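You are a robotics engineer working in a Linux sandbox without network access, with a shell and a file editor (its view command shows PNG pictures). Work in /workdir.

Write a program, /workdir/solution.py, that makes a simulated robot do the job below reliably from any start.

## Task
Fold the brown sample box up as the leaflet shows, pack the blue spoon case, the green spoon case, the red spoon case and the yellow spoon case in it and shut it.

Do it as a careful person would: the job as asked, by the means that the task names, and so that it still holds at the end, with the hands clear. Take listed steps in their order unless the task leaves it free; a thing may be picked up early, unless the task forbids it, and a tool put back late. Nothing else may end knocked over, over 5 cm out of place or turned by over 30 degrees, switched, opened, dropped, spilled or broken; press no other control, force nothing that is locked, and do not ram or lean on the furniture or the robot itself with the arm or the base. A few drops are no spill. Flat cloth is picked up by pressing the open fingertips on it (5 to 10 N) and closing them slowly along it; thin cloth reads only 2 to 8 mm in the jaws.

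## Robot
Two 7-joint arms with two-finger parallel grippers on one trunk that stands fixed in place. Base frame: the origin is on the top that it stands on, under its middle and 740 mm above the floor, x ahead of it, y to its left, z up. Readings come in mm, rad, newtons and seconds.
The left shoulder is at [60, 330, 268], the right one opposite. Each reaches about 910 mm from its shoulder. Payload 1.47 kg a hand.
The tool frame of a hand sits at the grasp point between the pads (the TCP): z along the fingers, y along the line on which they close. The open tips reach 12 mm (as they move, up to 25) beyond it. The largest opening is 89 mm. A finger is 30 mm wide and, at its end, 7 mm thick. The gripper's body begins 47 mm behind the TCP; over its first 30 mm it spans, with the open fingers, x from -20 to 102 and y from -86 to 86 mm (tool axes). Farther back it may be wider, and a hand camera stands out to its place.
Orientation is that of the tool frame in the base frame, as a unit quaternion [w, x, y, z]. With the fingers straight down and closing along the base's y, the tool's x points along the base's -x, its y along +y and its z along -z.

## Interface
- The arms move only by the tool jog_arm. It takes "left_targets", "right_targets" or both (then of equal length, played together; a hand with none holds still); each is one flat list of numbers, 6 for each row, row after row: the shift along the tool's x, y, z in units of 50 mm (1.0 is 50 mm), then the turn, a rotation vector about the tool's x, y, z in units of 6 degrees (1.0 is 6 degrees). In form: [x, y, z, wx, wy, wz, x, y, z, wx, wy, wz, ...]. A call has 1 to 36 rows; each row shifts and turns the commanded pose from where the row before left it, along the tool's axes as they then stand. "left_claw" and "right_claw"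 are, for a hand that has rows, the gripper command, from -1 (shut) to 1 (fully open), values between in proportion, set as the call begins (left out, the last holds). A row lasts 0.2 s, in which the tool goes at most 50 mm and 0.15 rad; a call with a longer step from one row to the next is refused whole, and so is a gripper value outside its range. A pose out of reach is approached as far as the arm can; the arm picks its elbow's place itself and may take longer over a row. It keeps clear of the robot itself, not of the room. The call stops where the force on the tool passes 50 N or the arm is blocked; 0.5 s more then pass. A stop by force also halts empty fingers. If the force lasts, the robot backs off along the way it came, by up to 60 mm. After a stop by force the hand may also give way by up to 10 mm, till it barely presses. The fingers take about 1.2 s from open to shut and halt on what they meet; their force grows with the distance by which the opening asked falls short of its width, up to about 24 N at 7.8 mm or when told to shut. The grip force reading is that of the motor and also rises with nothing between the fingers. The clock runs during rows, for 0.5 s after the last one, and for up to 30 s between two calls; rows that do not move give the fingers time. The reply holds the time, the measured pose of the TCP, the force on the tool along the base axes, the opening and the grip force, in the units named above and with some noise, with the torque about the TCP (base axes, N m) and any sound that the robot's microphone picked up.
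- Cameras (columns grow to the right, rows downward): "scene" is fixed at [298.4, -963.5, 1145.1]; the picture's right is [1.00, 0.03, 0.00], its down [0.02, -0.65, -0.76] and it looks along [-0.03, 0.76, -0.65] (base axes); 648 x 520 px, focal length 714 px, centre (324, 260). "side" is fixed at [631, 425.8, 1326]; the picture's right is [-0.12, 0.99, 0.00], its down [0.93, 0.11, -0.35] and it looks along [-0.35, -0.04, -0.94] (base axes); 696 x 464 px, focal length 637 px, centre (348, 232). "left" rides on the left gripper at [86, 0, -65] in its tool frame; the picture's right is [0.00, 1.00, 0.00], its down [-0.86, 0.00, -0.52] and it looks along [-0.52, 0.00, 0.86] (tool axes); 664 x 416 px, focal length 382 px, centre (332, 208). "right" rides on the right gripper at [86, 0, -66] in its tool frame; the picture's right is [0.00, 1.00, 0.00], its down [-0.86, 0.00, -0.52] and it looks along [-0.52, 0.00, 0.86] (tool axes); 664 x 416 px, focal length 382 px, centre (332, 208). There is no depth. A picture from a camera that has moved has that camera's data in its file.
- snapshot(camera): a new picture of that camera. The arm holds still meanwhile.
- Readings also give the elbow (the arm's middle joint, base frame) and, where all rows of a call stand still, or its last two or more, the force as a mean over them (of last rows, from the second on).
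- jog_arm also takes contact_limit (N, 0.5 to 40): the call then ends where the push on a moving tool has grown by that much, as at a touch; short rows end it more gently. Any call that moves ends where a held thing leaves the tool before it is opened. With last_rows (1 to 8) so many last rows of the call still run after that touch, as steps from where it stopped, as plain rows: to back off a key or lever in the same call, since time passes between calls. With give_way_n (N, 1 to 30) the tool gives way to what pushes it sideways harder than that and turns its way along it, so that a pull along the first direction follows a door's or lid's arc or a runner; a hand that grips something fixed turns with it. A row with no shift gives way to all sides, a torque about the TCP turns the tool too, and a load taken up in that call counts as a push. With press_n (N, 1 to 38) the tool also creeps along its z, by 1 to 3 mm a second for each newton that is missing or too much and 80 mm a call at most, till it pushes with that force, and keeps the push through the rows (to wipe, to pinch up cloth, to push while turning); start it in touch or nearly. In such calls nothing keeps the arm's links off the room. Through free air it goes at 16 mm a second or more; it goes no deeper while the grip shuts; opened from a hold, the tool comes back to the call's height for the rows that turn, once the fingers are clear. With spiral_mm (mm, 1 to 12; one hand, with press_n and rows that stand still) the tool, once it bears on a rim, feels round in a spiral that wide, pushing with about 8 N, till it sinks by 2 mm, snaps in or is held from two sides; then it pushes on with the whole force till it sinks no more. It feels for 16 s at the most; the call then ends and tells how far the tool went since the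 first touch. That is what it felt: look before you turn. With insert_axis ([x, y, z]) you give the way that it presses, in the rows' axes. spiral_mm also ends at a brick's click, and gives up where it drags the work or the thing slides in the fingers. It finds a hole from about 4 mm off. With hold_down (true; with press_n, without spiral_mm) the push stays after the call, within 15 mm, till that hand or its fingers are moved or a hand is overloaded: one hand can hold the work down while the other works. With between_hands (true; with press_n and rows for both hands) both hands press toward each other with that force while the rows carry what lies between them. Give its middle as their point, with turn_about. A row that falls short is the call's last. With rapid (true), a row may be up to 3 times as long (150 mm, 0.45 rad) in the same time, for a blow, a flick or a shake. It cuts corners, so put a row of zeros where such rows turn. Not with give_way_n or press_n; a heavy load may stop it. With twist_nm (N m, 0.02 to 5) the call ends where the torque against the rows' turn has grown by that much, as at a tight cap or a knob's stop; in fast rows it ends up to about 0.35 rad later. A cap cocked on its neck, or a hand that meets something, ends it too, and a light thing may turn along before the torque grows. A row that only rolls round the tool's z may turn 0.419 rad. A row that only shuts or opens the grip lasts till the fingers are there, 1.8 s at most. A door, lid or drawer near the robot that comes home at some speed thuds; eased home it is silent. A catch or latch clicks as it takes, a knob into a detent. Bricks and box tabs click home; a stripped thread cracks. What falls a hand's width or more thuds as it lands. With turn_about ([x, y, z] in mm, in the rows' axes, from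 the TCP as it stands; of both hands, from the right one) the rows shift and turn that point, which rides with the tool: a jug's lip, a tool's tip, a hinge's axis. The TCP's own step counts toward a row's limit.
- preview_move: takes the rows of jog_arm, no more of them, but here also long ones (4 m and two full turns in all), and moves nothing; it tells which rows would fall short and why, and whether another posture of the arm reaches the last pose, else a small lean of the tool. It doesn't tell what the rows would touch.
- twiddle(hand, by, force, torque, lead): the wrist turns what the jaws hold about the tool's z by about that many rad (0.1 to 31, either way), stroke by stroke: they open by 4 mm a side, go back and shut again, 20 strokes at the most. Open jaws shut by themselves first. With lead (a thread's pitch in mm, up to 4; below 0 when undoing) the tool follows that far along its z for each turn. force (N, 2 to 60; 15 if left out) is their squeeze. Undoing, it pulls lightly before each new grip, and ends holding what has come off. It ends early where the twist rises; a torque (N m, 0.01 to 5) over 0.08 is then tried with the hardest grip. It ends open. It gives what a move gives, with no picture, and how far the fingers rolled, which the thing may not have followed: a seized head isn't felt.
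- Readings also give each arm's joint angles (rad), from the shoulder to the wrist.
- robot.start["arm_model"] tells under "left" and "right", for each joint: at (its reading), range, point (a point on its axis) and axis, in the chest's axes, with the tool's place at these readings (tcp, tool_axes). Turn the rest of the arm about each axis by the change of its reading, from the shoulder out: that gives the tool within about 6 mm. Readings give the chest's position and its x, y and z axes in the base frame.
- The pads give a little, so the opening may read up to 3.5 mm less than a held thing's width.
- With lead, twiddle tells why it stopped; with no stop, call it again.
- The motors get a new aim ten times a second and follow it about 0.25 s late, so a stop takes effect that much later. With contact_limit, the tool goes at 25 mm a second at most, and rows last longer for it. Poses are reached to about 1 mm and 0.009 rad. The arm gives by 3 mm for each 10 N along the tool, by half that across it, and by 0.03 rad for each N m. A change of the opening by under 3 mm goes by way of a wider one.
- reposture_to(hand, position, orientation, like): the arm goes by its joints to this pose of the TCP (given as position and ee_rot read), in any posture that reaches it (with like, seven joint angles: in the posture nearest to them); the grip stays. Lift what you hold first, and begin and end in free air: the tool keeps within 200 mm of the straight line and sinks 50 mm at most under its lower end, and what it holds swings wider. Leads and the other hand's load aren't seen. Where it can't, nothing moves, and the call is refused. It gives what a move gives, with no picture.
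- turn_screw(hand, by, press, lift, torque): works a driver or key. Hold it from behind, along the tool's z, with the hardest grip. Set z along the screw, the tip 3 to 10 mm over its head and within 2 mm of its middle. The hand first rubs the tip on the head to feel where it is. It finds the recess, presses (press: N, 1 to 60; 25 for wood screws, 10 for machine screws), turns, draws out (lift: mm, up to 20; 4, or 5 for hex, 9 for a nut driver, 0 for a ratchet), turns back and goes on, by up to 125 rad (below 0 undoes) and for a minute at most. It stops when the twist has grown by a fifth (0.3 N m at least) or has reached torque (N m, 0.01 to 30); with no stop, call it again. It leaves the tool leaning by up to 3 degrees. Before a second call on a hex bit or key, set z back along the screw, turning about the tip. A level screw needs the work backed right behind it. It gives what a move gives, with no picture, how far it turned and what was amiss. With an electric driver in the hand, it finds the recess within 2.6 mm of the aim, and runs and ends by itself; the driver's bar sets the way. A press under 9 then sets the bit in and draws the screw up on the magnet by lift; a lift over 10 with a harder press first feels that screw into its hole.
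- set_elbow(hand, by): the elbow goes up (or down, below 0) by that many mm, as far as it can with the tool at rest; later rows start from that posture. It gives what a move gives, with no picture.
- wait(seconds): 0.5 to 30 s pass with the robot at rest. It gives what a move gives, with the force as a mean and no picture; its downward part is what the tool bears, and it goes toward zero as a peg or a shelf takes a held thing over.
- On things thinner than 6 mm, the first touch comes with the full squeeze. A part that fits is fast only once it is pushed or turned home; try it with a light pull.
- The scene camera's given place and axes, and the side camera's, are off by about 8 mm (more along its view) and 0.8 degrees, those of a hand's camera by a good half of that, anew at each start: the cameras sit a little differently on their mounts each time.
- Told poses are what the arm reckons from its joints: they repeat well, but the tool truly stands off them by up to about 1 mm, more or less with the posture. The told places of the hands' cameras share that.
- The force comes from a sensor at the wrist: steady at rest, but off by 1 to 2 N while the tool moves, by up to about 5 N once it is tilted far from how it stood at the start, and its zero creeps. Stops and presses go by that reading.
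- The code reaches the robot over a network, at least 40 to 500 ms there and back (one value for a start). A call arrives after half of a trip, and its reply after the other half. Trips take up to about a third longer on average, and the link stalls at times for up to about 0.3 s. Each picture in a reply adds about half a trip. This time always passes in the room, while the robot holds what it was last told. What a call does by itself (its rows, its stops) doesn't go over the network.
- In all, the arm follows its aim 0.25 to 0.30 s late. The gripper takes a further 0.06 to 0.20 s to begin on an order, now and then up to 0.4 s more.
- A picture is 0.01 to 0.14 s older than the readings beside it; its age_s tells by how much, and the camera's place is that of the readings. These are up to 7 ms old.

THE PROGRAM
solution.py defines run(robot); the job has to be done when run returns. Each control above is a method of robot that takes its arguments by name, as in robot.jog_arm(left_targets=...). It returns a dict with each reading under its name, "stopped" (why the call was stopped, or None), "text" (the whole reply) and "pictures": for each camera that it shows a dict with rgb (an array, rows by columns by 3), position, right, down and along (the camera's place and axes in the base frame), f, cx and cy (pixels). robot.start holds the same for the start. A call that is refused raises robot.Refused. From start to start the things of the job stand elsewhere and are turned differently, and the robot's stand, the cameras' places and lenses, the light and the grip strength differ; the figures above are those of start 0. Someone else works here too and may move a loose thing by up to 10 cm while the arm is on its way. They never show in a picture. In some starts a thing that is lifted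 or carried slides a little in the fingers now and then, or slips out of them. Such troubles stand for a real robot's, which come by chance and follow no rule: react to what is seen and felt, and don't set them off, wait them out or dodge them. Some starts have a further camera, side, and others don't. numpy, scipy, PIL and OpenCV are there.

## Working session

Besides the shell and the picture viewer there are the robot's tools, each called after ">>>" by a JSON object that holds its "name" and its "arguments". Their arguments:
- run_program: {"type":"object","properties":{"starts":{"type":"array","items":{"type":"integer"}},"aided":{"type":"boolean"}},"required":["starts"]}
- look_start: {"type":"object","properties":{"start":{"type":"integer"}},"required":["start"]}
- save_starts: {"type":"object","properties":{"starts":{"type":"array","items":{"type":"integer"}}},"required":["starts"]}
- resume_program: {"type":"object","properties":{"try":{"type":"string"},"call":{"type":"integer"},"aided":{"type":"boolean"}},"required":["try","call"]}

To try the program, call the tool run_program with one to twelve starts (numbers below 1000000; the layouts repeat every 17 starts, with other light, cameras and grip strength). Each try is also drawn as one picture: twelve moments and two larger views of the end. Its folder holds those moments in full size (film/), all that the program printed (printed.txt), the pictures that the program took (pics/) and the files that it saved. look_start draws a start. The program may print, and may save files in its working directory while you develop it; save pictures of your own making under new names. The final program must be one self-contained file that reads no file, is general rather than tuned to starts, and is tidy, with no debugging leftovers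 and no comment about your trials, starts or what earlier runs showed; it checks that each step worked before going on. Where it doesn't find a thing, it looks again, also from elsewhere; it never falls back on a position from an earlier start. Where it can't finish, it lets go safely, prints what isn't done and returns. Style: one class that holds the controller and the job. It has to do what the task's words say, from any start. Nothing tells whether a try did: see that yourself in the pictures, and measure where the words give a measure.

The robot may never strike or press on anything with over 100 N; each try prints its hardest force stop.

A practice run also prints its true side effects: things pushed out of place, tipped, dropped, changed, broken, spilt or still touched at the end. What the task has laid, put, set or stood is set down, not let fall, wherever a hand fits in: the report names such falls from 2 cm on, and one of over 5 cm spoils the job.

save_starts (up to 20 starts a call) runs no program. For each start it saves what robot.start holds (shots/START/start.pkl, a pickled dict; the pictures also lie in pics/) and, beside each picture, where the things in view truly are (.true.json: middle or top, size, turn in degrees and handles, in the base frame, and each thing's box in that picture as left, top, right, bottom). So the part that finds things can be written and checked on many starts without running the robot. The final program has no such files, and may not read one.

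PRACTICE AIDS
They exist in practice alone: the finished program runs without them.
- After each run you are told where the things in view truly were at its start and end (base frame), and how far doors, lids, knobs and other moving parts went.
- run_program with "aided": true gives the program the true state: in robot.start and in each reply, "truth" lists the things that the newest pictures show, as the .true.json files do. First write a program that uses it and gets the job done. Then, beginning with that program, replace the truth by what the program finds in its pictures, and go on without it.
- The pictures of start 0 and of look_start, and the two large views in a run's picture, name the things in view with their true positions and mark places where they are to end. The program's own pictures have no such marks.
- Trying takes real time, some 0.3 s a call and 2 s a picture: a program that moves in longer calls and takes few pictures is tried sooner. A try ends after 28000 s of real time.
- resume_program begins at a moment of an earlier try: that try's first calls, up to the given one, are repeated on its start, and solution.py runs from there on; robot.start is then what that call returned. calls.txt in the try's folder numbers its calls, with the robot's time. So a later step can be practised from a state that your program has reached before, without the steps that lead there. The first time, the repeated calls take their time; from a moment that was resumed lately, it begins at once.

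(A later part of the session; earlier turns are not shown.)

```bash
cd /workdir && ls && wc -l src/*.py && cat src/a_head.py src/b_util.py src/b_init.py
```

```text
build.sh
dev
lg.sh
mk.py
montage.py
pic.py
pics
runs
shots
solution.py
src
start0
survey.pkl
sv
v
   82 src/a_head.py
   20 src/b_init.py
  149 src/b_util.py
  258 src/c_motion.py
  372 src/d_vision.py
  228 src/e_plan.py
  260 src/f_ops.py
  118 src/g_job.py
    4 src/h_run.py
 1491 total
"""Fold the sample box, pack the four spoon cases and shut the lid.

Lengths are in mm and angles in degrees.  A pose is (TCP, tool axes).  The box frame has its origin
under the middle of the box's floor, u toward the front wall, v to the left of u and z up; a place
is (x, y, angle) of that frame on the table.
"""
import itertools
from collections import Counter
from contextlib import suppress
from types import SimpleNamespace

import cv2
import numpy as np
from scipy import ndimage, sparse
from scipy.optimize import least_squares
from scipy.sparse.csgraph import connected_components, dijkstra
from scipy.spatial import ConvexHull, cKDTree
from scipy.spatial.transform import Rotation

HANDS = ('left', 'right')
OTHER = {'left': 'right', 'right': 'left'}
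U, V, UP = np.eye(3)

# The arm: each link's end in that link's axes, and the joints that turn the other way on the left.
UPPER_ARM, FOREARM, WRIST = np.array([[52.5, 0, 293], [-77.5, 0, 342.5], [-76, 0, 247]])
MIRROR = {'left': np.array([-1, 1, -1, 1, -1, 1, -1]), 'right': np.ones(7)}
FOOT_RADIUS, ELBOW_ROOM = 64.0, 200.0
# The hand as balls in the tool frame: x, y, z, radius, and the share of the opening added to y.
HAND = np.array([[0, s * y, z, r, s * k] for y, z, r, k in
                 ((3, 11, 13, .5), (5, -10, 16, .5), (22, -40, 23, .42), (13, -78, 38, 0), (13, -112, 38, 0))
                 for s in (1, -1)]
                + [[-40, 0, -102, 25, 0], [52, 0, -108, 20, 0], [92, 0, -82, 27, 0],
                   [0, 0, -158, 43, 0], [0, 0, -203, 45, 0], [0, 0, -247, 48, 0]], float)
LINK_BALLS, WRIST_BALLS = 6, 14
RADII = np.r_[HAND[:, 3], 58, 58, 58, 60, 66, 62]
CAMERA_PLACE = np.array([86.0, 0.0, -65.0])
CAMERA_AXES = np.array([[0, -.855, -.519], [1, 0, 0], [0, -.519, .855]])
STEREO_STEPS = CAMERA_AXES.T[:2] * [[45], [-45]]
FULL_GAP = 88.8
HOVER, LOOKOUT = 125.0, 270.0

# The map of the room: its lowest corner, its number of cells and their size.
MAP_CORNER, MAP_SHAPE, CELL = np.array([-400.0, -1000.0, 0.0]), (130, 200, 45), 10.0
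AREA = np.array([(x, y, 0) for x in range(0, 601, 50) for y in range(-650, 651, 50)], float)

# The blank: panel -> (the panel it hangs on, a point of its crease, the way out from there, outline).
CARD = 3.0
PANELS = {
    'floor': (None, (0, 0), U, [(-66.5, -91.5), (66.5, -91.5), (66.5, 91.5), (-66.5, 91.5)]),
    'front wall': ('floor', (66.5, 0), U, [(66.5, -91.5), (113.5, -91.5), (113.5, 91.5), (66.5, 91.5)]),
    'wall top': ('front wall', (113.5, 0), U, [(113.5, -89), (119.5, -89), (119.5, 89), (113.5, 89)]),
    'inner wall': ('wall top', (119.5, 0), U, [(119.5, -89), (165.5, -87), (165.5, 87), (119.5, 89)]),
    'back wall': ('floor', (-66.5, 0), -U, [(-66.5, -91.5), (-113.5, -91.5), (-113.5, 91.5), (-66.5, 91.5)]),
    'lid': ('back wall', (-113.5, 0), -U, [(-113.5, -87), (-236, -87), (-236, 87), (-113.5, 87)]),
    'flap': ('lid', (-236, 0), -U, [(-236, -82), (-274, -70), (-274, 70), (-236, 82)]),
}
SIDES = {'left': -1, 'right': 1}
for side_name, sign in SIDES.items():
    for part, (parent, crease, out, corners) in {
        'side': ('floor', (0, 91.5), V, [(-63.5, 91.5), (63.5, 91.5), (63.5, 138.5), (-63.5, 138.5)]),
        'front ear': (side_name + ' side', (63.5, 115), U,
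                      [(63.5, 93.5), (123.5, 93.5), (123.5, 127), (103.5, 137), (63.5, 137)]),
        'back ear': (side_name + ' side', (-63.5, 115), -U,
                     [(-63.5, 93.5), (-117.5, 93.5), (-117.5, 127), (-97.5, 137), (-63.5, 137)]),
        'wing': ('lid', (-185, 87), V, [(-119, 87), (-125, 101), (-139, 114.5), (-160, 126), (-214, 126), (-229, 87)]),
        'tab': ('inner wall', (165.5, 51), U, [(165.5, 33), (168.5, 33), (168.5, 69), (165.5, 69)]),
    }.items():
        PANELS[side_name + ' ' + part] = (parent, np.multiply(crease, (1, sign)), out * (1, sign, 1),
                                          np.multiply(corners, (1, sign)))
LID_PIVOT, BACK_HEIGHT, LID_LENGTH = np.array([-66.5, 0, CARD / 2]), 47.0, 122.5
PINCH = np.array([63.5, 0, 17])
CREASED = ['left side', 'right side', 'flap', 'left wing', 'right wing']
ROLLED = dict.fromkeys(['front wall', 'wall top', 'inner wall', 'left side', 'right side',
                        'left front ear', 'right front ear'], 90.0)
SHUT = dict.fromkeys(['back wall', 'lid', 'flap', 'left wing', 'right wing', 'left back ear', 'right back ear'], 90.0)

# The cases: their width, the corners of their dark outline, the range of hue and the saturation of each, and their places in the box.
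CASE_WIDTH = 36.0
CASE_CORNERS = np.array(list(itertools.product((-29, 29), (-16, 16), (5, 20))), float)
HUES = {'blue': (195, 245, .6), 'green': (95, 175, .42), 'red': (-20, 14, .6), 'yellow': (38, 65, .65)}
SLOTS = np.array([(u, v, 0) for u in (-29, 23) for v in (-42, 42)], float)
GRASP_GAP, GRASP_HEIGHT = 52.0, 8.0


class Trouble(Exception):
    """A move or a step did not go as it should."""


def sin(angle):
    return np.sin(np.radians(angle))


def cos(angle):
    return np.cos(np.radians(angle))


def wrap(angle, period=360.0):
    return (angle + period / 2) % period - period / 2


def norm(vector):
    return np.linalg.norm(vector, axis=-1)


def unit(vector):
    return vector / np.maximum(norm(vector), 1e-9)[..., None]


def dot(a, b):
    return (a * b).sum(-1)


def bearing(vector):
    return np.degrees(np.arctan2(vector[..., 1], vector[..., 0]))


def heading(angle):
    return np.stack([cos(angle), sin(angle), np.zeros_like(angle, float)], -1)


def yaw(angle):
    first = heading(angle)
    return np.stack([first, np.cross(UP, first), first * 0 + UP], -1)


def grid(*values):
    return np.stack(np.meshgrid(*values, indexing='ij'), -1).astype(float)


def axes(fingers, camera):
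    """Tool axes from the way the fingers point and the side that the camera is on."""
    z = unit(fingers)
    x = unit(camera - z * dot(camera, z))
    return np.column_stack([x, np.cross(z, x), z])


def leaning(toward, angle):
    """The way the fingers point when the hand's body leans toward a level direction."""
    return -toward * sin(angle) - UP * cos(angle)


def tip_pose(point, fingers, camera, gap=0.0):
    """The pose that puts the middle between the fingertips at a point."""
    turn = axes(fingers, camera)
    reach = np.sqrt(55.0 ** 2 - (gap / 2 - 9.6) ** 2) - 29.85
    return np.asarray(point, float) - turn[:, 2] * reach, turn


def moved(pose, by):
    return pose[0] + by, pose[1]


def above(pose, height):
    return moved(pose, UP * max(0.0, height - pose[0][2]))


def stack(poses):
    return np.array([pose[0] for pose in poses]), np.array([pose[1] for pose in poses])


def spread(place, points):
    """Points of the box frame in the base frame, for one place or for a stack of them."""
    place = np.asarray(place, float)
    return points @ np.swapaxes(yaw(place[..., 2]), -1, -2) + (place * (1, 1, 0))[..., None, :]


def placed(place, pose):
    """A pose of the box frame in the base frame."""
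    return spread(place, pose[0][None])[0], yaw(place[2]) @ pose[1]


def rim(corners, spacing):
    """Points along the edges of a polygon."""
    return np.concatenate([np.linspace(a, b, int(norm(b - a) / spacing) + 1, endpoint=False)
                           for a, b in zip(corners, np.roll(corners, -1, 0))])


def panels(folds):
    """The corners of each panel, its outer face first, at these angles of the creases."""
    frames, shape = {None: (np.eye(3), np.zeros(3))}, {}
    for name, (parent, crease, out, corners) in PANELS.items():
        turn, shift = frames[parent]
        angle, pivot = folds.get(name, 0.0), np.array([*crease, CARD / 2])
        if angle:
            bend = Rotation.from_rotvec(np.cross(out, UP) * angle, degrees=True).as_matrix()
            turn, shift = turn @ bend, shift + turn @ (pivot - bend @ pivot)
        frames[name] = turn, shift
        shape[name] = np.array([(u, v, z) for z in (0, CARD) for u, v in corners]) @ turn.T + shift
    return shape


def edges(folds, names=PANELS, spacing=20.0):
    """Points along the edges of these panels."""
    shape = panels(folds)
    return np.concatenate([rim(shape[name][:len(shape[name]) // 2], spacing) for name in names])


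def family(name):
    """A panel and all that hang on it."""
    return [name] * (name in PANELS) + [kin for child in PANELS if PANELS[child][0] == name for kin in family(child)]


def stance(work, hold=(), gaps=(0, 0), hands=HANDS, **details):
    """A way to do a step: key poses of the working and the holding hand, their openings, and who may work."""
    return SimpleNamespace(work=work, hold=hold, gaps=gaps, hands=hands, **details)


def holding(point, away, camera):
    """The pose of shut fingertips on flat card, with the hand leaning away from the work."""
    return tip_pose(point + CARD * UP, leaning(away, 15), camera)


def upright(origin, out, camera):
    """A function that gives the pose of shut, upright fingertips by distance out from a point and height."""
    return lambda distance, height: tip_pose(origin + out * distance + UP * height, -UP, camera)


def lid_end(back, lid):
    """Where the lid's far crease is at these angles of the back wall and the lid."""
    return LID_PIVOT + BACK_HEIGHT * rising(back) + LID_LENGTH * rising(back + lid)


def rising(angle):
    """The direction of a panel behind the floor that has risen by an angle."""
    return UP * sin(angle) - U * cos(angle)


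def pushing(point, lean, camera, under=0.0, gap=0.0):
    """The pose in which the front finger, leaning back, has a point on its face this far from its tip."""
    fingers, face = leaning(-U, lean), rising(180 - lean)
    return tip_pose(point + fingers * under - face * (gap / 2 + min(12, 6.5 + under / 4)), fingers, camera, gap)


class Job:
    """The controller of both arms, and the job that it does with them."""

    def __init__(self, robot):
        start = robot.start
        self.robot, self.last = robot, start
        self.shoulder = {hand: np.add(start['chest position'], start['arm_model'][hand]['point'][1]) for hand in HANDS}
        self.aim = {hand: self.pose(hand) for hand in HANDS}
        self.zero = {hand: np.zeros(3) for hand in HANDS}
        self.load = {hand: 0.0 for hand in HANDS}
        self.mounts = np.zeros((2, 6))
        self.tints = {hand: np.ones(3, np.float32) for hand in HANDS}
        self.place, self.folds, self.cases, self.slots = None, {}, {}, {}
        self.done, self.tries, self.calibrated, self.stuck = set(), Counter(), False, False
        self.table = np.zeros((0, 3))
        self.inside = np.array([picture['position'] for picture in start['pictures'].values()], float)
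        arms = [self.discs(self.balls_now(hand)[0], RADII + 45) for hand in HANDS]
        self.chart(np.zeros((0, 3)), np.concatenate([*arms, self.discs(list(self.shoulder.values()), ELBOW_ROOM)]))
```

```bash
cd /workdir && cat src/c_motion.py
```

```text
    # ------------------------------------------------------------------ moving the arms

    def pose(self, hand):
        w, x, y, z = self.last[hand + '_ee_rot']
        return np.array(self.last[hand + '_position'], float), Rotation.from_quat([x, y, z, w]).as_matrix()

    def joints(self, hand):
        return np.array(self.last[hand + '_joint angles'], float)

    def gap(self, hand):
        return self.last[hand + '_finger_gap']

    def force(self, hand):
        """The force on the tool since it was last tared, in the box frame."""
        return (np.array(self.last[hand + '_ft_force'], float) - self.zero[hand]) @ yaw(self.place[2])

    def tare(self, hand):
        self.zero[hand] = np.array(self.last[hand + '_ft_force'], float)

    def rows(self, hand, poses, step):
        """Rows that lead the commanded pose through these poses."""
        point, turn = self.aim[hand]
        rows = []
        for goal, goal_turn in poses:
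            twist = Rotation.from_matrix(turn.T @ goal_turn).as_rotvec()
            count = max(1, int(np.ceil(max(norm(goal - point) / step, norm(twist) / .12) - 1e-6)))
            part = Rotation.from_rotvec(twist / count).as_matrix()
            for _ in range(count):
                rows.append([*(turn.T @ (goal - point) / count / 50), *(np.degrees(twist) / count / 6)])
                turn = turn @ part
            point, turn = goal, goal_turn
        return rows

    def jog(self, paths, step=40.0, gaps=None, rest=0, limit=None):
        """Move hands through lists of poses; a hand without any keeps its aim, and so its push."""
        rows = {hand: self.rows(hand, paths.get(hand, ()), step) for hand in HANDS}
        count = max(map(len, rows.values())) + rest
        extra = {hand + '_claw': float(np.clip(2 * gap / FULL_GAP - 1, -1, 1)) for hand, gap in (gaps or {}).items()}
        if limit:
            extra['contact_limit'] = limit
        for first in range(0, count, 36):
            span = range(first, min(count, first + 36))
            targets = {hand + '_targets': [float(x) for i in span for x in (own[i] if i < len(own) else [0] * 6)]
                       for hand, own in rows.items()}
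            self.last = self.robot.jog_arm(**targets, **extra)
            if self.last['stopped']:
                break
        self.arrive({hand: path[-1] for hand, path in paths.items()})

    def arrive(self, goals):
        """Note the new aims, or raise if the last call was stopped or fell short of them."""
        trouble = self.last['stopped']
        for hand, goal in goals.items():
            self.aim[hand] = goal
            short = norm(self.pose(hand)[0] - goal[0])
            if not trouble and short > 6 + .35 * norm(self.last[hand + '_ft_force']):
                trouble = 'the %s hand stayed %.0f mm short of its aim' % (hand, short)
        if trouble:
            self.aim = {hand: self.pose(hand) for hand in HANDS}
            raise Trouble(trouble)

    def go(self, hand, poses, gap=None, **options):
        """Move one hand through poses of the box frame."""
        self.jog({hand: [placed(self.place, pose) for pose in poses]},
                 gaps=None if gap is None else {hand: gap}, **options)

    def nudge(self, hand, by, **options):
        """Shift one hand's aim along the axes of the box frame."""
        self.jog({hand: [moved(self.aim[hand], yaw(self.place[2]) @ by)]}, **options)

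    def grip(self, gaps):
        """Open or shut hands and give the fingers time."""
        change = max((abs(gap - self.gap(hand)) for hand, gap in gaps.items()), default=0)
        if change > 1:
            self.jog({}, gaps=gaps, rest=2 + int(change / 14))

    def rise(self, hands=HANDS, height=HOVER):
        self.jog({hand: [above(self.aim[hand], height)] for hand in hands}, step=25)

    # ------------------------------------------------------------------ reach and clearance

    def links(self, hand, joints):
        """TCP, tool axes, wrist and elbow for a stack of joint angles."""
        q = np.atleast_2d(joints) * MIRROR[hand]
        upper = Rotation.from_euler('ZYZ', q[:, :3])
        lower = upper * Rotation.from_euler('YZ', q[:, 3:5] * (1, 0))
        last = lower * Rotation.from_euler('ZY', q[:, 4:6])
        elbow = self.shoulder[hand] + upper.apply(UPPER_ARM)
        wrist = elbow + lower.apply(FOREARM)
        turns = (last * Rotation.from_rotvec(np.outer(q[:, 6] + np.pi, UP))).as_matrix()
        return wrist + last.apply(WRIST), turns, wrist, elbow

    def posture(self, hand, points, turns, passing=False):
        """For stacked poses with the elbow up: the links, the joint angles and the margin of reach.

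        In poses that are only passed, the wrist may straighten: the arm then swings its elbow aside.
        """
        shoulder, fingers = self.shoulder[hand], turns[:, :, 2]
        upper, lower = norm(UPPER_ARM), norm(FOREARM)
        back = points - fingers * WRIST[2]
        outward = unit((back - shoulder) * (1, 1, 0))
        aside = unit(outward - fingers * dot(outward, fingers)[:, None])
        for _ in range(4):
            wrist = back + aside * WRIST[0]
            span, level = norm(wrist - shoulder), unit((wrist - shoulder) * (1, 1, 0))
            corner = np.arccos(np.clip((upper ** 2 + span ** 2 - lower ** 2) / (2 * upper * span), -1, 1))
            rise = np.arcsin((wrist - shoulder)[:, 2] / span) + corner
            elbow = shoulder + upper * (level * np.cos(rise)[:, None] + UP * np.sin(rise)[:, None])
            fall = np.arctan2((wrist - elbow)[:, 2], dot(wrist - elbow, level)) + np.arctan(FOREARM[0] / FOREARM[2])
            forearm = level * np.cos(fall)[:, None] + UP * np.sin(fall)[:, None]
            across = forearm - fingers * dot(forearm, fingers)[:, None]
            bend = dot(across, aside)
            aside = unit(aside + 2 * unit(across) * np.sign(bend)[:, None])
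        roll = np.arctan2(dot(aside, turns[:, :, 1]), dot(aside, turns[:, :, 0]))
        pitch = np.arctan2(UPPER_ARM[2], UPPER_ARM[0]) - rise
        sideways, hinge = np.cross(UP, level), np.cross(aside, fingers)
        joints = np.stack([np.radians(bearing(level)), pitch, 0 * pitch, np.pi / 2 - pitch - fall,
                           np.arctan2(dot(np.cross(sideways, hinge), forearm), dot(sideways, hinge)),
                           np.arctan2(bend, dot(forearm, fingers)), -roll], -1) * MIRROR[hand]
        wrist_margin = np.where(passing & (bend < .3), 99, np.minimum(100 * (2.9 - abs(roll)), 250 * (bend - .12)))
        margin = np.min([span - 150, 632 - span, dot(wrist - shoulder, outward) - 60, wrist_margin], axis=0)
        return (points, turns, wrist, elbow), joints, margin

    def balls(self, hand, links, gap):
        """The middles of the balls that stand for an arm, those of the hand first."""
        points, turns, wrist, elbow = links
        local = HAND[:, :3] + np.outer(HAND[:, 4], V) * gap
        arm = [wrist + (elbow - wrist) * t for t in (0, .25, .5, .75, 1)] + [(elbow + self.shoulder[hand]) / 2]
        return np.concatenate([points[:, None] + local @ turns.transpose(0, 2, 1), np.stack(arm, 1)], 1)

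    def balls_at(self, hand, poses, gap):
        return self.balls(hand, self.posture(hand, *stack(poses))[0], gap)

    def balls_now(self, hand):
        return self.balls(hand, self.pose_links(hand), self.gap(hand))

    def pose_links(self, hand):
        return stack([self.pose(hand)]) + self.links(hand, self.joints(hand))[2:]

    def clearance(self, balls, first=0):
        """How far each stack of balls keeps from the room's things, from this ball on, and from the robot's feet."""
        cells = np.moveaxis((balls - MAP_CORNER) / CELL, -1, 0)
        clear = ndimage.map_coordinates(self.field, cells, order=1, mode='nearest')
        clear[:, :first] = np.inf
        clear[:, :len(HAND)] = np.minimum(clear[:, :len(HAND)], self.off_feet(balls[:, :len(HAND)]))
        return (clear - RADII).min(1)

    def off_feet(self, points):
        """How far points stay from the arms' columns, their flanges and the plugs behind them."""
        x, y, z = np.moveaxis(points, -1, 0)
        ahead, aside = x - self.shoulder['left'][0], abs(y) - self.shoulder['left'][1]
        column = np.hypot(ahead, aside) - np.interp(z, (20, 45, 170, 210), (FOOT_RADIUS, 49, 49, FOOT_RADIUS))
        return np.minimum(column, np.sqrt((ahead + 70) ** 2 + aside ** 2 + (z - 25) ** 2) - 35)

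    def room(self, hand, points, turns, gap=0.0, first=0):
        """For stacked poses, the lesser of the margin of reach and the clearance."""
        links, _, margin = self.posture(hand, points, turns)
        return np.minimum(margin, self.clearance(self.balls(hand, links, gap), first))

    @staticmethod
    def apart(mine, theirs, hands=True):
        """The clearance between two arms, for each posture of one against each of the other."""
        a, b = mine.reshape(-1, 3), theirs.reshape(-1, 3)
        off = np.sqrt(np.maximum(dot(a, a)[:, None] + dot(b, b) - 2 * a @ b.T, 0))
        off = off.reshape(*mine.shape[:2], *theirs.shape[:2])
        if not hands:
            off[:, :WRIST_BALLS, :, :WRIST_BALLS] = np.inf
        return (off - RADII[:, None, None] - RADII).min(axis=(1, 3))

    # ------------------------------------------------------------------ travelling

    def route(self, hand, start, joints, goal, other):
        """Poses to pass on a free way up, across by the joints and down, or None."""
        box = cKDTree(spread(self.place, edges(self.folds))) if self.place is not None else None

        def free(balls):
            off = (box.query(balls)[0] - RADII).min(1) - self.load[hand] if box else np.full(len(balls), 99.0)
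            return np.array([self.clearance(balls), self.apart(balls, other)[:, 0], off]).min(1)

        ends = np.r_[self.balls(hand, self.links(hand, joints), self.gap(hand)), self.balls_at(hand, [goal], self.gap(hand))]
        needed = np.minimum(free(ends) - 4, (5, 15, 20))
        foot = self.shoulder[hand] * (1, 1, 0)
        for height, radius in itertools.product((HOVER, 190, LOOKOUT), (None, 400, 300, 500)):
            way = [above(start, height), above(goal, height)]
            if radius:
                middle = self.links(hand, self.posture(hand, *stack(way))[1].mean(0))
                way.insert(1, (foot + unit((middle[0][0] - foot) * (1, 1, 0)) * radius + UP * height, middle[1][0]))
            _, stops, margin = self.posture(hand, *stack([start, *way, goal]))
            rise = stops[1] - stops[0]
            stops[:2] = joints, joints + rise * (abs(rise).max() < 1)
            passed = np.concatenate([np.linspace(a, b, 12) for a, b in zip(stops, stops[1:])])
            links = self.links(hand, passed)
            if margin[1:-1].min() >= min(0, margin[[0, -1]].min()) - 5 and links[0][12:-12, 2].min() > HOVER - 25 \
                    and np.all(free(self.balls(hand, links, self.gap(hand))) >= needed):
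                return way + [goal]
        return None

    def follow(self, hand, way):
        """Take a route: straight up, across by the joints where it is far, and straight down."""
        if norm(way[0][0] - self.aim[hand][0]) > 2:
            self.jog({hand: way[:1]}, step=25)
        for pose in way[1:-1]:
            like = self.posture(hand, *stack([pose]))[1][0]
            if abs(like - self.joints(hand)).max() < .3:
                self.jog({hand: [pose]})
                continue
            x, y, z, w = Rotation.from_matrix(pose[1]).as_quat().tolist()
            self.aim[OTHER[hand]] = self.pose(OTHER[hand])
            try:
                self.last = self.robot.reposture_to(hand=hand, position=pose[0].tolist(), orientation=[w, x, y, z],
                                                    like=like.tolist())
            except self.robot.Refused as refusal:
                raise Trouble('the %s arm was refused its way: %s' % (hand, refusal))
            self.arrive({hand: pose})
        if norm(way[-1][0] - way[-2][0]) > 2:
            self.jog({hand: way[-1:]}, step=25)

    def rests(self, hand, avoid):
        """Poses in which an arm may wait clear of some postures of the other, the best first."""
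        foot = self.shoulder[hand] * (1, 1, 0)
        roll = self.joints(hand)[6] * MIRROR[hand][6]
        poses = [(foot + heading(angle) * radius + UP * height, axes(-UP, heading(angle - np.degrees(turn))))
                 for angle in range(-90, 91, 15) for radius in (270, 330, 400) for height in (170, 250)
                 for turn in (np.clip(roll, -2.6, 2.6), 0, 1.5, -1.5)]
        links, joints, margin = self.posture(hand, *stack(poses))
        balls = self.balls(hand, links, self.gap(hand))
        room, apart = np.minimum(margin, self.clearance(balls)), self.apart(balls, avoid).min(1)
        merit = np.minimum(apart, 90) + np.minimum(room, 25) - 10 * abs(joints - self.joints(hand)).sum(1)
        return [poses[i] for i in np.argsort(-merit) if room[i] > 3 and apart[i] > 5][:1]

    def travel(self, goals, later=()):
        """Bring hands to poses of the base frame; an idle arm also makes way for the later poses of the other."""
        goals = dict(goals)
        ends = {hand: self.balls_at(hand, [goal, *later], self.gap(hand)) for hand, goal in goals.items()}
        for hand in HANDS:
            if hand not in goals and self.apart(self.balls_now(hand), ends[OTHER[hand]]).min() < 40:
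                goals.update({hand: pose for pose in self.rests(hand, ends[OTHER[hand]])})
        asides = [[(hand, pose) for pose in self.rests(
            hand, np.concatenate([self.balls_now(OTHER[hand]), ends.get(OTHER[hand], self.balls_now(OTHER[hand]))]))]
            for hand in HANDS]
        for before in ([], *asides, asides[0] + asides[1], asides[1] + asides[0]):
            for order in itertools.permutations(goals.items()):
                at = {hand: (self.aim[hand], self.joints(hand)) for hand in HANDS}
                balls, legs = {hand: self.balls_now(hand) for hand in HANDS}, []
                for hand, goal in before + list(order):
                    end = self.balls_at(hand, [goal], self.gap(hand))
                    way = self.apart(end, balls[OTHER[hand]]).min() > -3 and self.route(
                        hand, *at[hand], goal, balls[OTHER[hand]])
                    if not way:
                        break
                    legs.append((hand, way))
                    at[hand], balls[hand] = (goal, self.posture(hand, *stack([goal]))[1][0]), end
                else:
                    for hand, way in legs:
                        self.follow(hand, way)
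                    return
        raise Trouble('there is no free way for the arms')
```

```bash
cd /workdir && cat src/d_vision.py
```

```text
    # ------------------------------------------------------------------ pictures

    def snap(self, hand):
        """A picture of a hand's camera, with what the robot hides in it marked."""
        picture = self.robot.snapshot(camera=hand)['pictures'][hand]
        shot = SimpleNamespace(
            hand=hand, rgb=np.asarray(picture['rgb']), eye=np.array(picture['position'], float), f=picture['f'],
            axes=np.column_stack([picture['right'], picture['down'], picture['along']]),
            centre=np.array([picture['cx'], picture['cy']]) - .5, warmth=None,
            balls={name: self.balls_now(name)[0] for name in HANDS})
        dark = cv2.morphologyEx((shot.rgb.max(2) < 62).astype(np.uint8), cv2.MORPH_OPEN, np.ones((7, 7)))
        rays = unit(self.rays(shot, grid(*map(range, dark.shape[::-1]))[::2, ::2])).astype(np.float32)
        column = [(shoulder * (1, 1, 0) + UP * z, FOOT_RADIUS + 4)
                  for shoulder in self.shoulder.values() for z in range(0, 300, 35)]
        pole = [(U * x + UP * z, r) for x, z, r in ((0, 0, 52), (0, 40, 56), (45, 85, 50), (-35, 85, 50))]
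        held = [(self.pose(hand)[0] + 20 * self.pose(hand)[1][:, 2], 42)] * bool(self.load[hand])
        hidden = np.zeros(rays.shape[:2], bool)
        for middle, radius in [*zip(shot.balls[OTHER[hand]], RADII + 8), *column, *pole, *held]:
            off = middle - shot.eye
            hidden |= rays @ off.astype(np.float32) > np.sqrt(max(dot(off, off) - radius ** 2, 0))
        hidden = cv2.resize(hidden.T.astype(np.uint8), dark.shape[::-1], interpolation=cv2.INTER_NEAREST)
        shot.hidden = (cv2.dilate(dark, np.ones((7, 7))) | hidden) > 0
        return shot

    def camera(self, shot, mounts=None):
        """Where a picture was taken from and the camera's axes, with the error of its mount taken out."""
        mount = (self.mounts if mounts is None else mounts)[HANDS.index(shot.hand)]
        return shot.eye + shot.axes @ mount[:3], shot.axes @ Rotation.from_rotvec(mount[3:], degrees=True).as_matrix()

    def rays(self, shot, pixels, mounts=None):
        flat = (pixels - shot.centre) / shot.f
        return np.concatenate([flat, np.ones_like(flat[..., :1])], -1) @ self.camera(shot, mounts)[1].T

    def pixels(self, shot, points):
        eye, turn = self.camera(shot)
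        local = (points - eye) @ turn
        return shot.centre + shot.f * local[..., :2] / np.maximum(local[..., 2:], 1e-3)

    def sample(self, shot, image, points):
        """An image's values where rows of points are seen; NaN outside it."""
        pixels = np.clip(self.pixels(shot, points), -9, 9999).astype(np.float32)
        return cv2.remap(image, pixels, None, cv2.INTER_LINEAR, borderValue=np.nan)

    @staticmethod
    def cast(eye, rays, height=0.0):
        """Where rays from an eye meet a level plane."""
        return eye + rays * (eye[2] - height) / np.maximum(-rays[..., 2:], .08 * norm(rays)[..., None])

    def balanced(self, shot):
        return cv2.GaussianBlur(shot.rgb.astype(np.float32) + 4, (0, 0), .7) / self.tints[shot.hand]

    def warmth(self, shot):
        """How much browner than grey each pixel is: about 0.5 on card, 0 on the table, NaN where hidden."""
        if shot.warmth is None:
            red, green, blue = np.moveaxis(self.balanced(shot), -1, 0)
            warmth = np.log(red / blue)
            share = (green - blue) / np.maximum(red - blue, 1)
            other = cv2.blur(((warmth > .3) & ((share < .25) | (warmth > 1.25))).astype(np.float32), (5, 5)) > .5
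            shot.warmth = np.where(shot.hidden | other, np.nan, np.clip(warmth, -.05, .8)).astype(np.float32)
        return shot.warmth

    def balance(self, shots):
        """Take each camera's colour cast from the grey that fills most of its pictures."""
        for hand in {shot.hand for shot in shots}:
            colours = np.concatenate([shot.rgb[::6, ::6].reshape(-1, 3) for shot in shots if shot.hand == hand]) + 4.0
            ratios = np.log(colours / colours[:, 1:2])[colours[:, 1] > 80]
            grey = np.zeros(3)
            for reach in (.25, .12, .08):
                grey = np.median(ratios[abs(ratios - grey).max(1) < reach], axis=0)
            self.tints[hand] = np.exp(grey).astype(np.float32)

    # ------------------------------------------------------------------ finding the box

    def shadow(self, eye, place, folds):
        """The corners of each panel as cast on the table from an eye."""
        return [self.cast(eye, spread(place, corners) - eye)[:, :2] for corners in panels(folds).values()]

    @staticmethod
    def raster(polygons, corner, size, cell):
        mask = np.zeros(size, np.uint8)
        for polygon in polygons:
            hull = cv2.convexHull(np.int32(np.round((polygon - corner)[:, ::-1] / cell * 16)))
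            cv2.fillConvexPoly(mask, hull, 1, shift=4)
        return mask

    def plan_view(self, shot, corner, size, cell):
        """A picture laid on the table: 1 for card, -1 for anything else, 0 where hidden or too far."""
        ground = grid(np.arange(size[0]) * cell + corner[0], np.arange(size[1]) * cell + corner[1], [0])[:, :, 0]
        card = np.nan_to_num(np.clip((self.sample(shot, self.warmth(shot), ground) - .2) / .08, -1, 1))
        return card * (norm(ground - shot.eye) < 2.3 * shot.eye[2])

    def search(self, shots):
        """Put the box where its outline from above covers the most card."""
        cell, size = 5.0, (260, 400)
        card = sum(self.plan_view(shot, MAP_CORNER, size, cell) for shot in shots)
        card = np.clip(card, -1, 1).astype(np.float32)
        best = 0.0
        for angle in range(0, 360, 4):
            outline = [spread((0, 0, angle), corners)[:, :2] for corners in panels(self.folds).values()]
            mask = self.raster(outline, -60 * cell, (121, 121), cell)
            score = cv2.filter2D(card, -1, mask.astype(np.float32), borderType=cv2.BORDER_CONSTANT) / mask.sum()
            if score.max() > best:
                best = score.max()
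                self.place = np.r_[MAP_CORNER[:2] + cell * np.array(np.unravel_index(score.argmax(), size)), angle]
        return best

    def scan(self, shots, states):
        """Take whichever of these sets of crease angles explains the pictures best."""
        corner, size, cell = self.place[:2] - 360, (360, 360), 2.0
        cards = [(self.camera(shot)[0], self.plan_view(shot, corner, size, cell)) for shot in shots]
        scores = [sum((card * self.raster(self.shadow(eye, self.place, {**self.folds, **state}), corner, size, cell)).sum()
                      for eye, card in cards) for state in states]
        self.folds.update(states[int(np.argmax(np.array(scores) - .5 * np.arange(len(states))))])

    def contour(self, shot, reach):
        """Points of the box's silhouette, as shares of pairs of corners, and the card's edge seen near each."""
        eye = self.camera(shot)[0]
        polygons = self.shadow(eye, self.place, self.folds)
        corners, pairs, first = np.concatenate(polygons), [], 0
        for polygon in polygons:
            hull = cv2.convexHull(np.float32(polygon), returnPoints=False)[:, 0] + first
            first += len(polygon)
            for a, b in zip(hull, np.roll(hull, -1)):
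                count = min(int(norm(corners[b] - corners[a]) / 6), 40)
                pairs += [(a, b, (k + .5) / count) for k in range(count)]
        a, b, share = (np.array(column) for column in zip(*pairs))
        points = corners[a] + (corners[b] - corners[a]) * share[:, None]
        normals = unit(corners[b] - corners[a])[:, ::-1] * (1, -1)
        mask = self.raster(polygons, self.place[:2] - 500, (1000, 1000), 1.0)
        outer = ~np.any([mask[tuple(np.clip(np.round(points + normals * d - self.place[:2] + 500), 0, 999).astype(int).T)]
                         for d in (2, 5)], axis=0)
        offsets = np.arange(-reach - 3, reach + 3.1, .5)
        lines = points[:, None] + normals[:, None] * offsets[:, None]
        lines = np.concatenate([lines, 0 * lines[..., :1]], -1)
        windows = np.lib.stride_tricks.sliding_window_view(self.sample(shot, self.warmth(shot), lines), 13, axis=1)
        inside, outside = windows[..., :6].mean(2), windows[..., 7:].mean(2)
        drop = np.where((inside > .2) & (outside < .2), inside - outside, 0)
        found = np.argmax(drop * np.exp(-(offsets[6:-6] / reach) ** 2 * (.7 if reach > 6 else .1)), axis=1)
        rows = np.arange(len(points))
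        shown = outer & (norm(points - eye[:2]) < 1.9 * eye[2]) & np.isfinite(drop + inside + outside)[:, len(offsets) // 2 - 6]
        good = shown & (drop[rows, found] > .15) & np.isfinite(inside + outside)[rows, np.minimum(found + 2, drop.shape[1] - 1)]
        return SimpleNamespace(a=a[good], b=b[good], share=share[good, None], normals=normals[good], shown=shown.sum(),
                               pixels=self.pixels(shot, lines[rows, found + 6])[good],
                               close=(abs(offsets[found + 6])[good] < 2.6).sum())

    def fit(self, shots, creases=(), reaches=(12, 6, 4), calibrate=False):
        """Fit the box's place, some creases and, if asked, the cameras' mounts; gives the share of outline that fits."""
        spreads = np.r_[20, 20, 8, np.full(len(creases), 8.0), np.tile([3, 3, 7, .35, .35, .35], 2 * calibrate)]
        prior = np.r_[self.place, [self.folds.get(name, 0.0) for name in creases], np.zeros(12 * calibrate)]
        values = np.r_[prior[:3 + len(creases)], self.mounts.ravel()[:12 * calibrate]]

        def unpack(x):
            return (x[:3], {**self.folds, **dict(zip(creases, x[3:]))}, x[-12:].reshape(2, 6) if calibrate else self.mounts)

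        def misses(x):
            place, folds, mounts = unpack(x)
            corners, parts = spread(place, np.concatenate(list(panels(folds).values()))), []
            for shot, seen in zip(shots, contours):
                eye = self.camera(shot, mounts)[0]
                model = self.cast(eye, corners[seen.a] * (1 - seen.share) + corners[seen.b] * seen.share - eye)
                miss = model - self.cast(eye, self.rays(shot, seen.pixels, mounts))
                parts.append(dot(miss[:, :2], seen.normals) * np.minimum(1, 350 / norm(model - eye)))
            miss = np.concatenate(parts) / scale
            return np.r_[np.sign(miss) * np.sqrt(np.log1p(miss ** 2)), 2 * (x - prior) / spreads]

        for reach in reaches:
            contours, scale = [self.contour(shot, reach) for shot in shots], reach / 4
            values = least_squares(misses, values, x_scale=spreads, max_nfev=12).x
            self.place, self.folds, self.mounts = unpack(values)
        contours = [self.contour(shot, 4) for shot in shots]
        return sum(seen.close for seen in contours) / max(sum(seen.shown for seen in contours), 25)

    # ------------------------------------------------------------------ finding the cases

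    def sight_case(self, shot, colour):
        """How well a picture shows a case, a dark outline round its colour and a pale spoon, and where."""
        def slopes(image):
            return np.dstack([cv2.Sobel(np.float32(image), cv2.CV_32F, *order) / 8 for order in ((1, 0), (0, 1))])

        def match(image, template):
            return cv2.filter2D(image, -1, np.float32(template), borderType=cv2.BORDER_CONSTANT)

        hue, saturation, value = np.moveaxis(cv2.cvtColor(self.balanced(shot) / 255, cv2.COLOR_RGB2HSV), -1, 0)
        low, high, vivid = HUES[colour]
        tinge = np.clip(1.5 * saturation / vivid - .5, 0, 1) * ((hue - low) % 360 < high - low) * (value > .09)
        labels, _ = ndimage.label(cv2.dilate(np.uint8(cv2.blur(tinge, (3, 3)) > .6), np.ones((9, 9))))
        eye, best, steps = self.camera(shot)[0], (0.0, None), np.arange(-80.0, 81)
        for label in np.argsort(-np.bincount(labels.ravel())[1:])[:4] + 1:
            points = self.cast(eye, self.rays(shot, np.argwhere(labels == label)[:, ::-1]), 13.0)
            middle, extent = (points.min(0) + points.max(0)) / 2, np.ptp(points, axis=0).max()
            if not 25 < extent < 170 or norm(middle - eye) > 1.7 * eye[2] or self.support(middle) < 0:
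                continue
            plane = middle + grid(steps, steps, [0])[:, :, 0]
            seen = np.nan_to_num(self.sample(shot, tinge, plane))
            edge = np.nan_to_num(slopes(-np.log(self.sample(shot, value * (1 - saturation) + .06, plane))))
            edge /= norm(edge)[..., None] + .04
            for angle in range(0, 180, 3):
                corners = spread((*middle[:2], angle), CASE_CORNERS)
                whole, spoon = (self.raster([self.cast(eye, points - eye, 13.0)[:, :2]], middle[:2] - 55, (111, 111), 1.0)
                                for points in (corners, middle + (corners - middle) * (.3, .2, 0) + 6 * UP))
                outline = slopes(cv2.GaussianBlur(np.float32(whole), (0, 0), .8))
                score = sum(match(edge[..., k], outline[..., k]) for k in (0, 1)) / norm(outline).sum()
                score *= np.clip(5 * match(seen, whole / whole.sum() - .5 * spoon / spoon.sum()), 0, 1)
                if score.max() > best[0]:
                    best = score.max(), np.r_[plane[np.unravel_index(score.argmax(), score.shape)][:2], angle]
        return best

    def spot_cases(self, shots, colours):
        """Note where these cases are; gives those that were seen."""
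        sights = {colour: max((self.sight_case(shot, colour) for shot in shots), key=lambda sight: sight[0])
                  for colour in colours}
        seen = {colour: place for colour, (score, place) in sights.items() if score > .42}
        self.cases.update(seen)
        return set(seen)

    # ------------------------------------------------------------------ mapping the room

    def depth(self, first, second):
        """Points on the edges that two pictures of one camera, a step apart, both show."""
        (eye, turn), (other_eye, other_turn) = self.camera(first), self.camera(second)
        across = unit(other_eye - eye)
        common = axes(turn[:, 2] - across * dot(turn[:, 2], across), across)
        size = first.hidden.shape[::-1] if abs(dot(across, turn[:, 0])) > .7 else first.hidden.shape
        lens, level_lens = (np.array([[first.f, 0, x], [0, first.f, y], [0, 0, 1]])
                            for x, y in (first.centre, np.divide(size, 2)))
        warps = [level_lens @ common.T @ own @ np.linalg.inv(lens) for own in (turn, other_turn)]
        greys = [cv2.warpPerspective(cv2.GaussianBlur(cv2.cvtColor(shot.rgb, cv2.COLOR_RGB2GRAY), (0, 0), .9), warp, size,
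                                     borderMode=cv2.BORDER_REPLICATE) for shot, warp in zip((first, second), warps)]
        matcher = cv2.StereoSGBM_create(0, 160, 7, P1=200, P2=800, disp12MaxDiff=1, preFilterCap=63,
                                        uniquenessRatio=25, speckleWindowSize=60, speckleRange=1)
        shifts = matcher.compute(*(np.pad(grey, ((0, 0), (160, 0)), 'edge') for grey in greys))[:, 160:] / 16
        slope_x, slope_y = (abs(cv2.Sobel(greys[0], cv2.CV_32F, *order)) / 8 for order in ((1, 0), (0, 1)))
        hidden, other_hidden = (cv2.warpPerspective(np.uint8(shot.hidden), warp, size, borderValue=1)
                                for shot, warp in zip((first, second), warps))
        rows, columns = np.nonzero((shifts > 20) & (slope_x > 2.2) & (slope_x > .6 * slope_y) & (hidden == 0))
        matched = np.int32(columns - shifts[rows, columns])
        keep = (matched > 6) & (other_hidden[rows, np.maximum(matched, 0)] == 0)
        rows, columns = rows[keep], columns[keep]
        rays = np.c_[columns, rows, np.ones(len(rows))] @ np.linalg.inv(level_lens).T @ common.T
        points = eye + rays * (first.f * norm(other_eye - eye) / shifts[rows, columns])[:, None]
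        return points[(points[:, 2] > -12) & (norm(points - eye) < 700)]

    def robot_parts(self):
        """Points that fill the pole between the arms, its foot and its bracket."""
        points = grid(np.arange(-80, 81, CELL), np.arange(-50, 51, CELL), np.arange(0, 450, CELL)).reshape(-1, 3)
        x, y, z = points.T
        return points[(np.hypot(x, y) < np.where(z < 70, 50, 25)) | ((abs(y) < 35) & (z > 60) & (z < 110))]

    def chart(self, points, inside):
        """Make the fields of distance from things and from where a wall might stand."""
        def distances(solids):
            cells = np.round((solids - MAP_CORNER) / CELL).astype(int)
            empty = np.ones(MAP_SHAPE, bool)
            empty[tuple(cells[np.all((cells >= 0) & (cells < MAP_SHAPE), axis=1)].T)] = False
            return ndimage.distance_transform_edt(empty, CELL)

        self.inside = np.concatenate([self.inside, inside])
        walls = ConvexHull(self.inside[:, :2]).equations
        ground = MAP_CORNER[:2] + CELL * grid(*map(range, MAP_SHAPE[:2]))
        within = -(ground @ walls[:, :2].T + walls[:, 2]).max(-1)
        self.things = points
        self.field = np.minimum(distances(np.concatenate([points, self.robot_parts()])), within[..., None])
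        self.ground = np.minimum(cKDTree(points[:, :2]).query(ground)[0], within)

    @staticmethod
    def discs(middles, radii):
        return (np.asarray(middles)[:, None] + heading(np.arange(0, 360, 15)) * np.reshape(radii, (-1, 1, 1))).reshape(-1, 3)

    def table_edges(self, points):
        """Long straight lines at the table's height with the robot and the box on one side, as half-planes."""
        stands = np.array([self.place, *self.shoulder.values(), *self.cases.values()])[:, :2]
        cells = np.unique(np.round(points[:, :2] / 6), axis=0) * 6
        lines = []
        for _ in range(8):
            normals = heading(np.arange(0, 180, .5))[:, :2]
            votes = np.array([np.histogram(cells @ normal, 800, (-1600, 1600))[0] for normal in normals])
            votes = ndimage.convolve1d(votes, [1, 2, 1], axis=1)
            turn, step = np.unravel_index(votes.argmax(), votes.shape)
            normal, offset = normals[turn], step * 4.0 - 1598
            on = abs(cells @ normal - offset) < 9
            along = np.unique(np.round(cells[on] @ (normal[::-1] * (1, -1)) / 20))
            cells = cells[~on]
            if len(along) < 8:
                break
            sides = np.sign(offset - stands @ normal)
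            if np.ptp(along) >= 13 and abs(sides.sum()) == len(sides):
                lines.append(np.r_[-normal, offset] * sides[0])
        return np.reshape(lines, (-1, 3))

    def map_room(self, triples):
        """Sort what the stereo pictures show into the robot, the box, the table's edges and other things."""
        clouds = []
        for middle, *others in triples:
            points = np.concatenate([self.depth(middle, other) for other in others])
            off = np.min([(norm(points[:, None] - balls) - RADII).min(1) for balls in middle.balls.values()], axis=0)
            clouds.append(points[off > 25])
        points = np.concatenate(clouds)
        points = points[self.off_robot(points) > 12]
        corner, size = self.place[:2] - 500, (500, 500)
        outline = [spread(self.place, corners)[:, :2] for corners in panels(self.folds).values()]
        on_box = cv2.dilate(self.raster(outline, corner, size, 2.0), np.ones((9, 9)))
        points = points[on_box[tuple(np.clip((points[:, :2] - corner) / 2, 0, 499).astype(int).T)] == 0]
        cells, index, counts = np.unique(np.round(points / 6), axis=0, return_inverse=True, return_counts=True)
        points = np.stack([np.bincount(index.ravel(), column) for column in points.T], -1) / counts[:, None]
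        crowd = np.array([counts[near].sum() for near in cKDTree(points).query_ball_point(points, 18)])
        extent = cKDTree(points).query_ball_point(points, 40, return_length=True)
        tall = (points[:, 2] > 9) & (crowd > 60) & (extent > 25)
        alone = cKDTree(np.r_[points[tall, :2], [[0, 0]]]).query(points[:, :2])[0] > 14
        self.table = self.table_edges(points[alone & (points[:, 2] < 9)])
        things = points[tall | ~alone & (crowd > 60) & (abs(points[:, 2] - 8) < 12)]
        things = things[(self.support(things) > 12) | (things[:, 2] > 20)]
        things[:, 2] = np.maximum(things[:, 2], 0)
        tree = cKDTree(things[:, :2])
        _, groups = connected_components(tree.sparse_distance_matrix(tree, 15))
        things = things[np.isin(groups, groups[self.off_robot(things) > 75])]
        unseen = things[things[:, 2] > 100, None] + UP * np.arange(20, 160, 20)[:, None]
        work = np.r_[spread(self.place, edges(self.folds)), np.reshape(list(self.cases.values()), (-1, 3))]
        self.chart(np.r_[things, unseen.reshape(-1, 3)], np.r_[things, self.discs(work, 150)])

    def support(self, points):
        """How far points lie inside the table's edges."""
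        return (points[..., :2] @ self.table[:, :2].T + self.table[:, 2]).min(-1, initial=999)

    # ------------------------------------------------------------------ looking round

    def lookouts(self, hand, targets):
        """Free poses to look down from, and which of the targets each shows."""
        spots = grid(np.arange(0, 520, 50), np.arange(-700, 701, 50), [LOOKOUT]).reshape(-1, 3)
        turns = np.array([axes(-UP, heading(angle)) for angle in range(0, 360, 30)])
        points, turns = np.repeat(spots, len(turns), 0), np.tile(turns, (len(spots), 1, 1))
        free = np.min([self.room(hand, points + turns @ step, turns) for step in (0 * U, *STEREO_STEPS)], axis=0) > 10
        points, turns = points[free], turns[free]
        eyes = points + turns @ CAMERA_PLACE
        sight = targets - eyes[:, None]
        local = sight @ (turns @ CAMERA_AXES)
        right, down = np.moveaxis(local[..., :2] / np.maximum(local[..., 2:], 1), -1, 0)
        shown = (abs(right) < .72) & (down > -.42) & (down < np.where(abs(right) < .25, .08, .4))
        for foot in (*self.shoulder.values(), 0 * U):
            flat, off = sight[..., :2], foot[:2] - eyes[:, None, :2]
            nearest = flat * np.clip(dot(off, flat) / np.maximum(dot(flat, flat), 1), 0, 1)[..., None]
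            shown &= norm(nearest - off) > FOOT_RADIUS
        return list(zip(points, turns)), shown

    def views(self, targets, hands=HANDS, again=.1):
        """Go to one lookout after the other, each the best for what is least seen yet; yields the hand."""
        options = [(hand, pose, shown) for hand in hands for pose, shown in zip(*self.lookouts(hand, targets))]
        weights = np.ones((len(options), len(targets)))
        shown = np.array([option[2] for option in options]).reshape(weights.shape)
        sides = np.array([option[1][1][:, 0] for option in options])
        for _ in range(min(len(options), 16)):
            far = np.array([norm(pose[0] - self.aim[hand][0]) for hand, pose, _ in options])
            best = int(np.argmax((weights * shown).sum(1) * (1 - far / 4000)))
            hand, pose, seen = options[best]
            gain = (weights[best] * seen).mean()
            alike = (1 + sides @ sides[best]) / 2
            weights[:, seen] *= (again + (1 - again) * again * (1 - alike))[:, None]
            try:
                self.travel({hand: pose})
            except Trouble:
                self.aim = {name: self.pose(name) for name in HANDS}
                weights[best] = 0
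                continue
            yield hand, gain

    def stereo(self, hand):
        """Three pictures of a hand's camera: from where it is and from a step along each of its picture's axes."""
        start, shots = self.aim[hand], [self.snap(hand)]
        for step in STEREO_STEPS:
            self.jog({hand: [moved(start, start[1] @ step)]}, rest=1)
            shots.append(self.snap(hand))
        return shots
```

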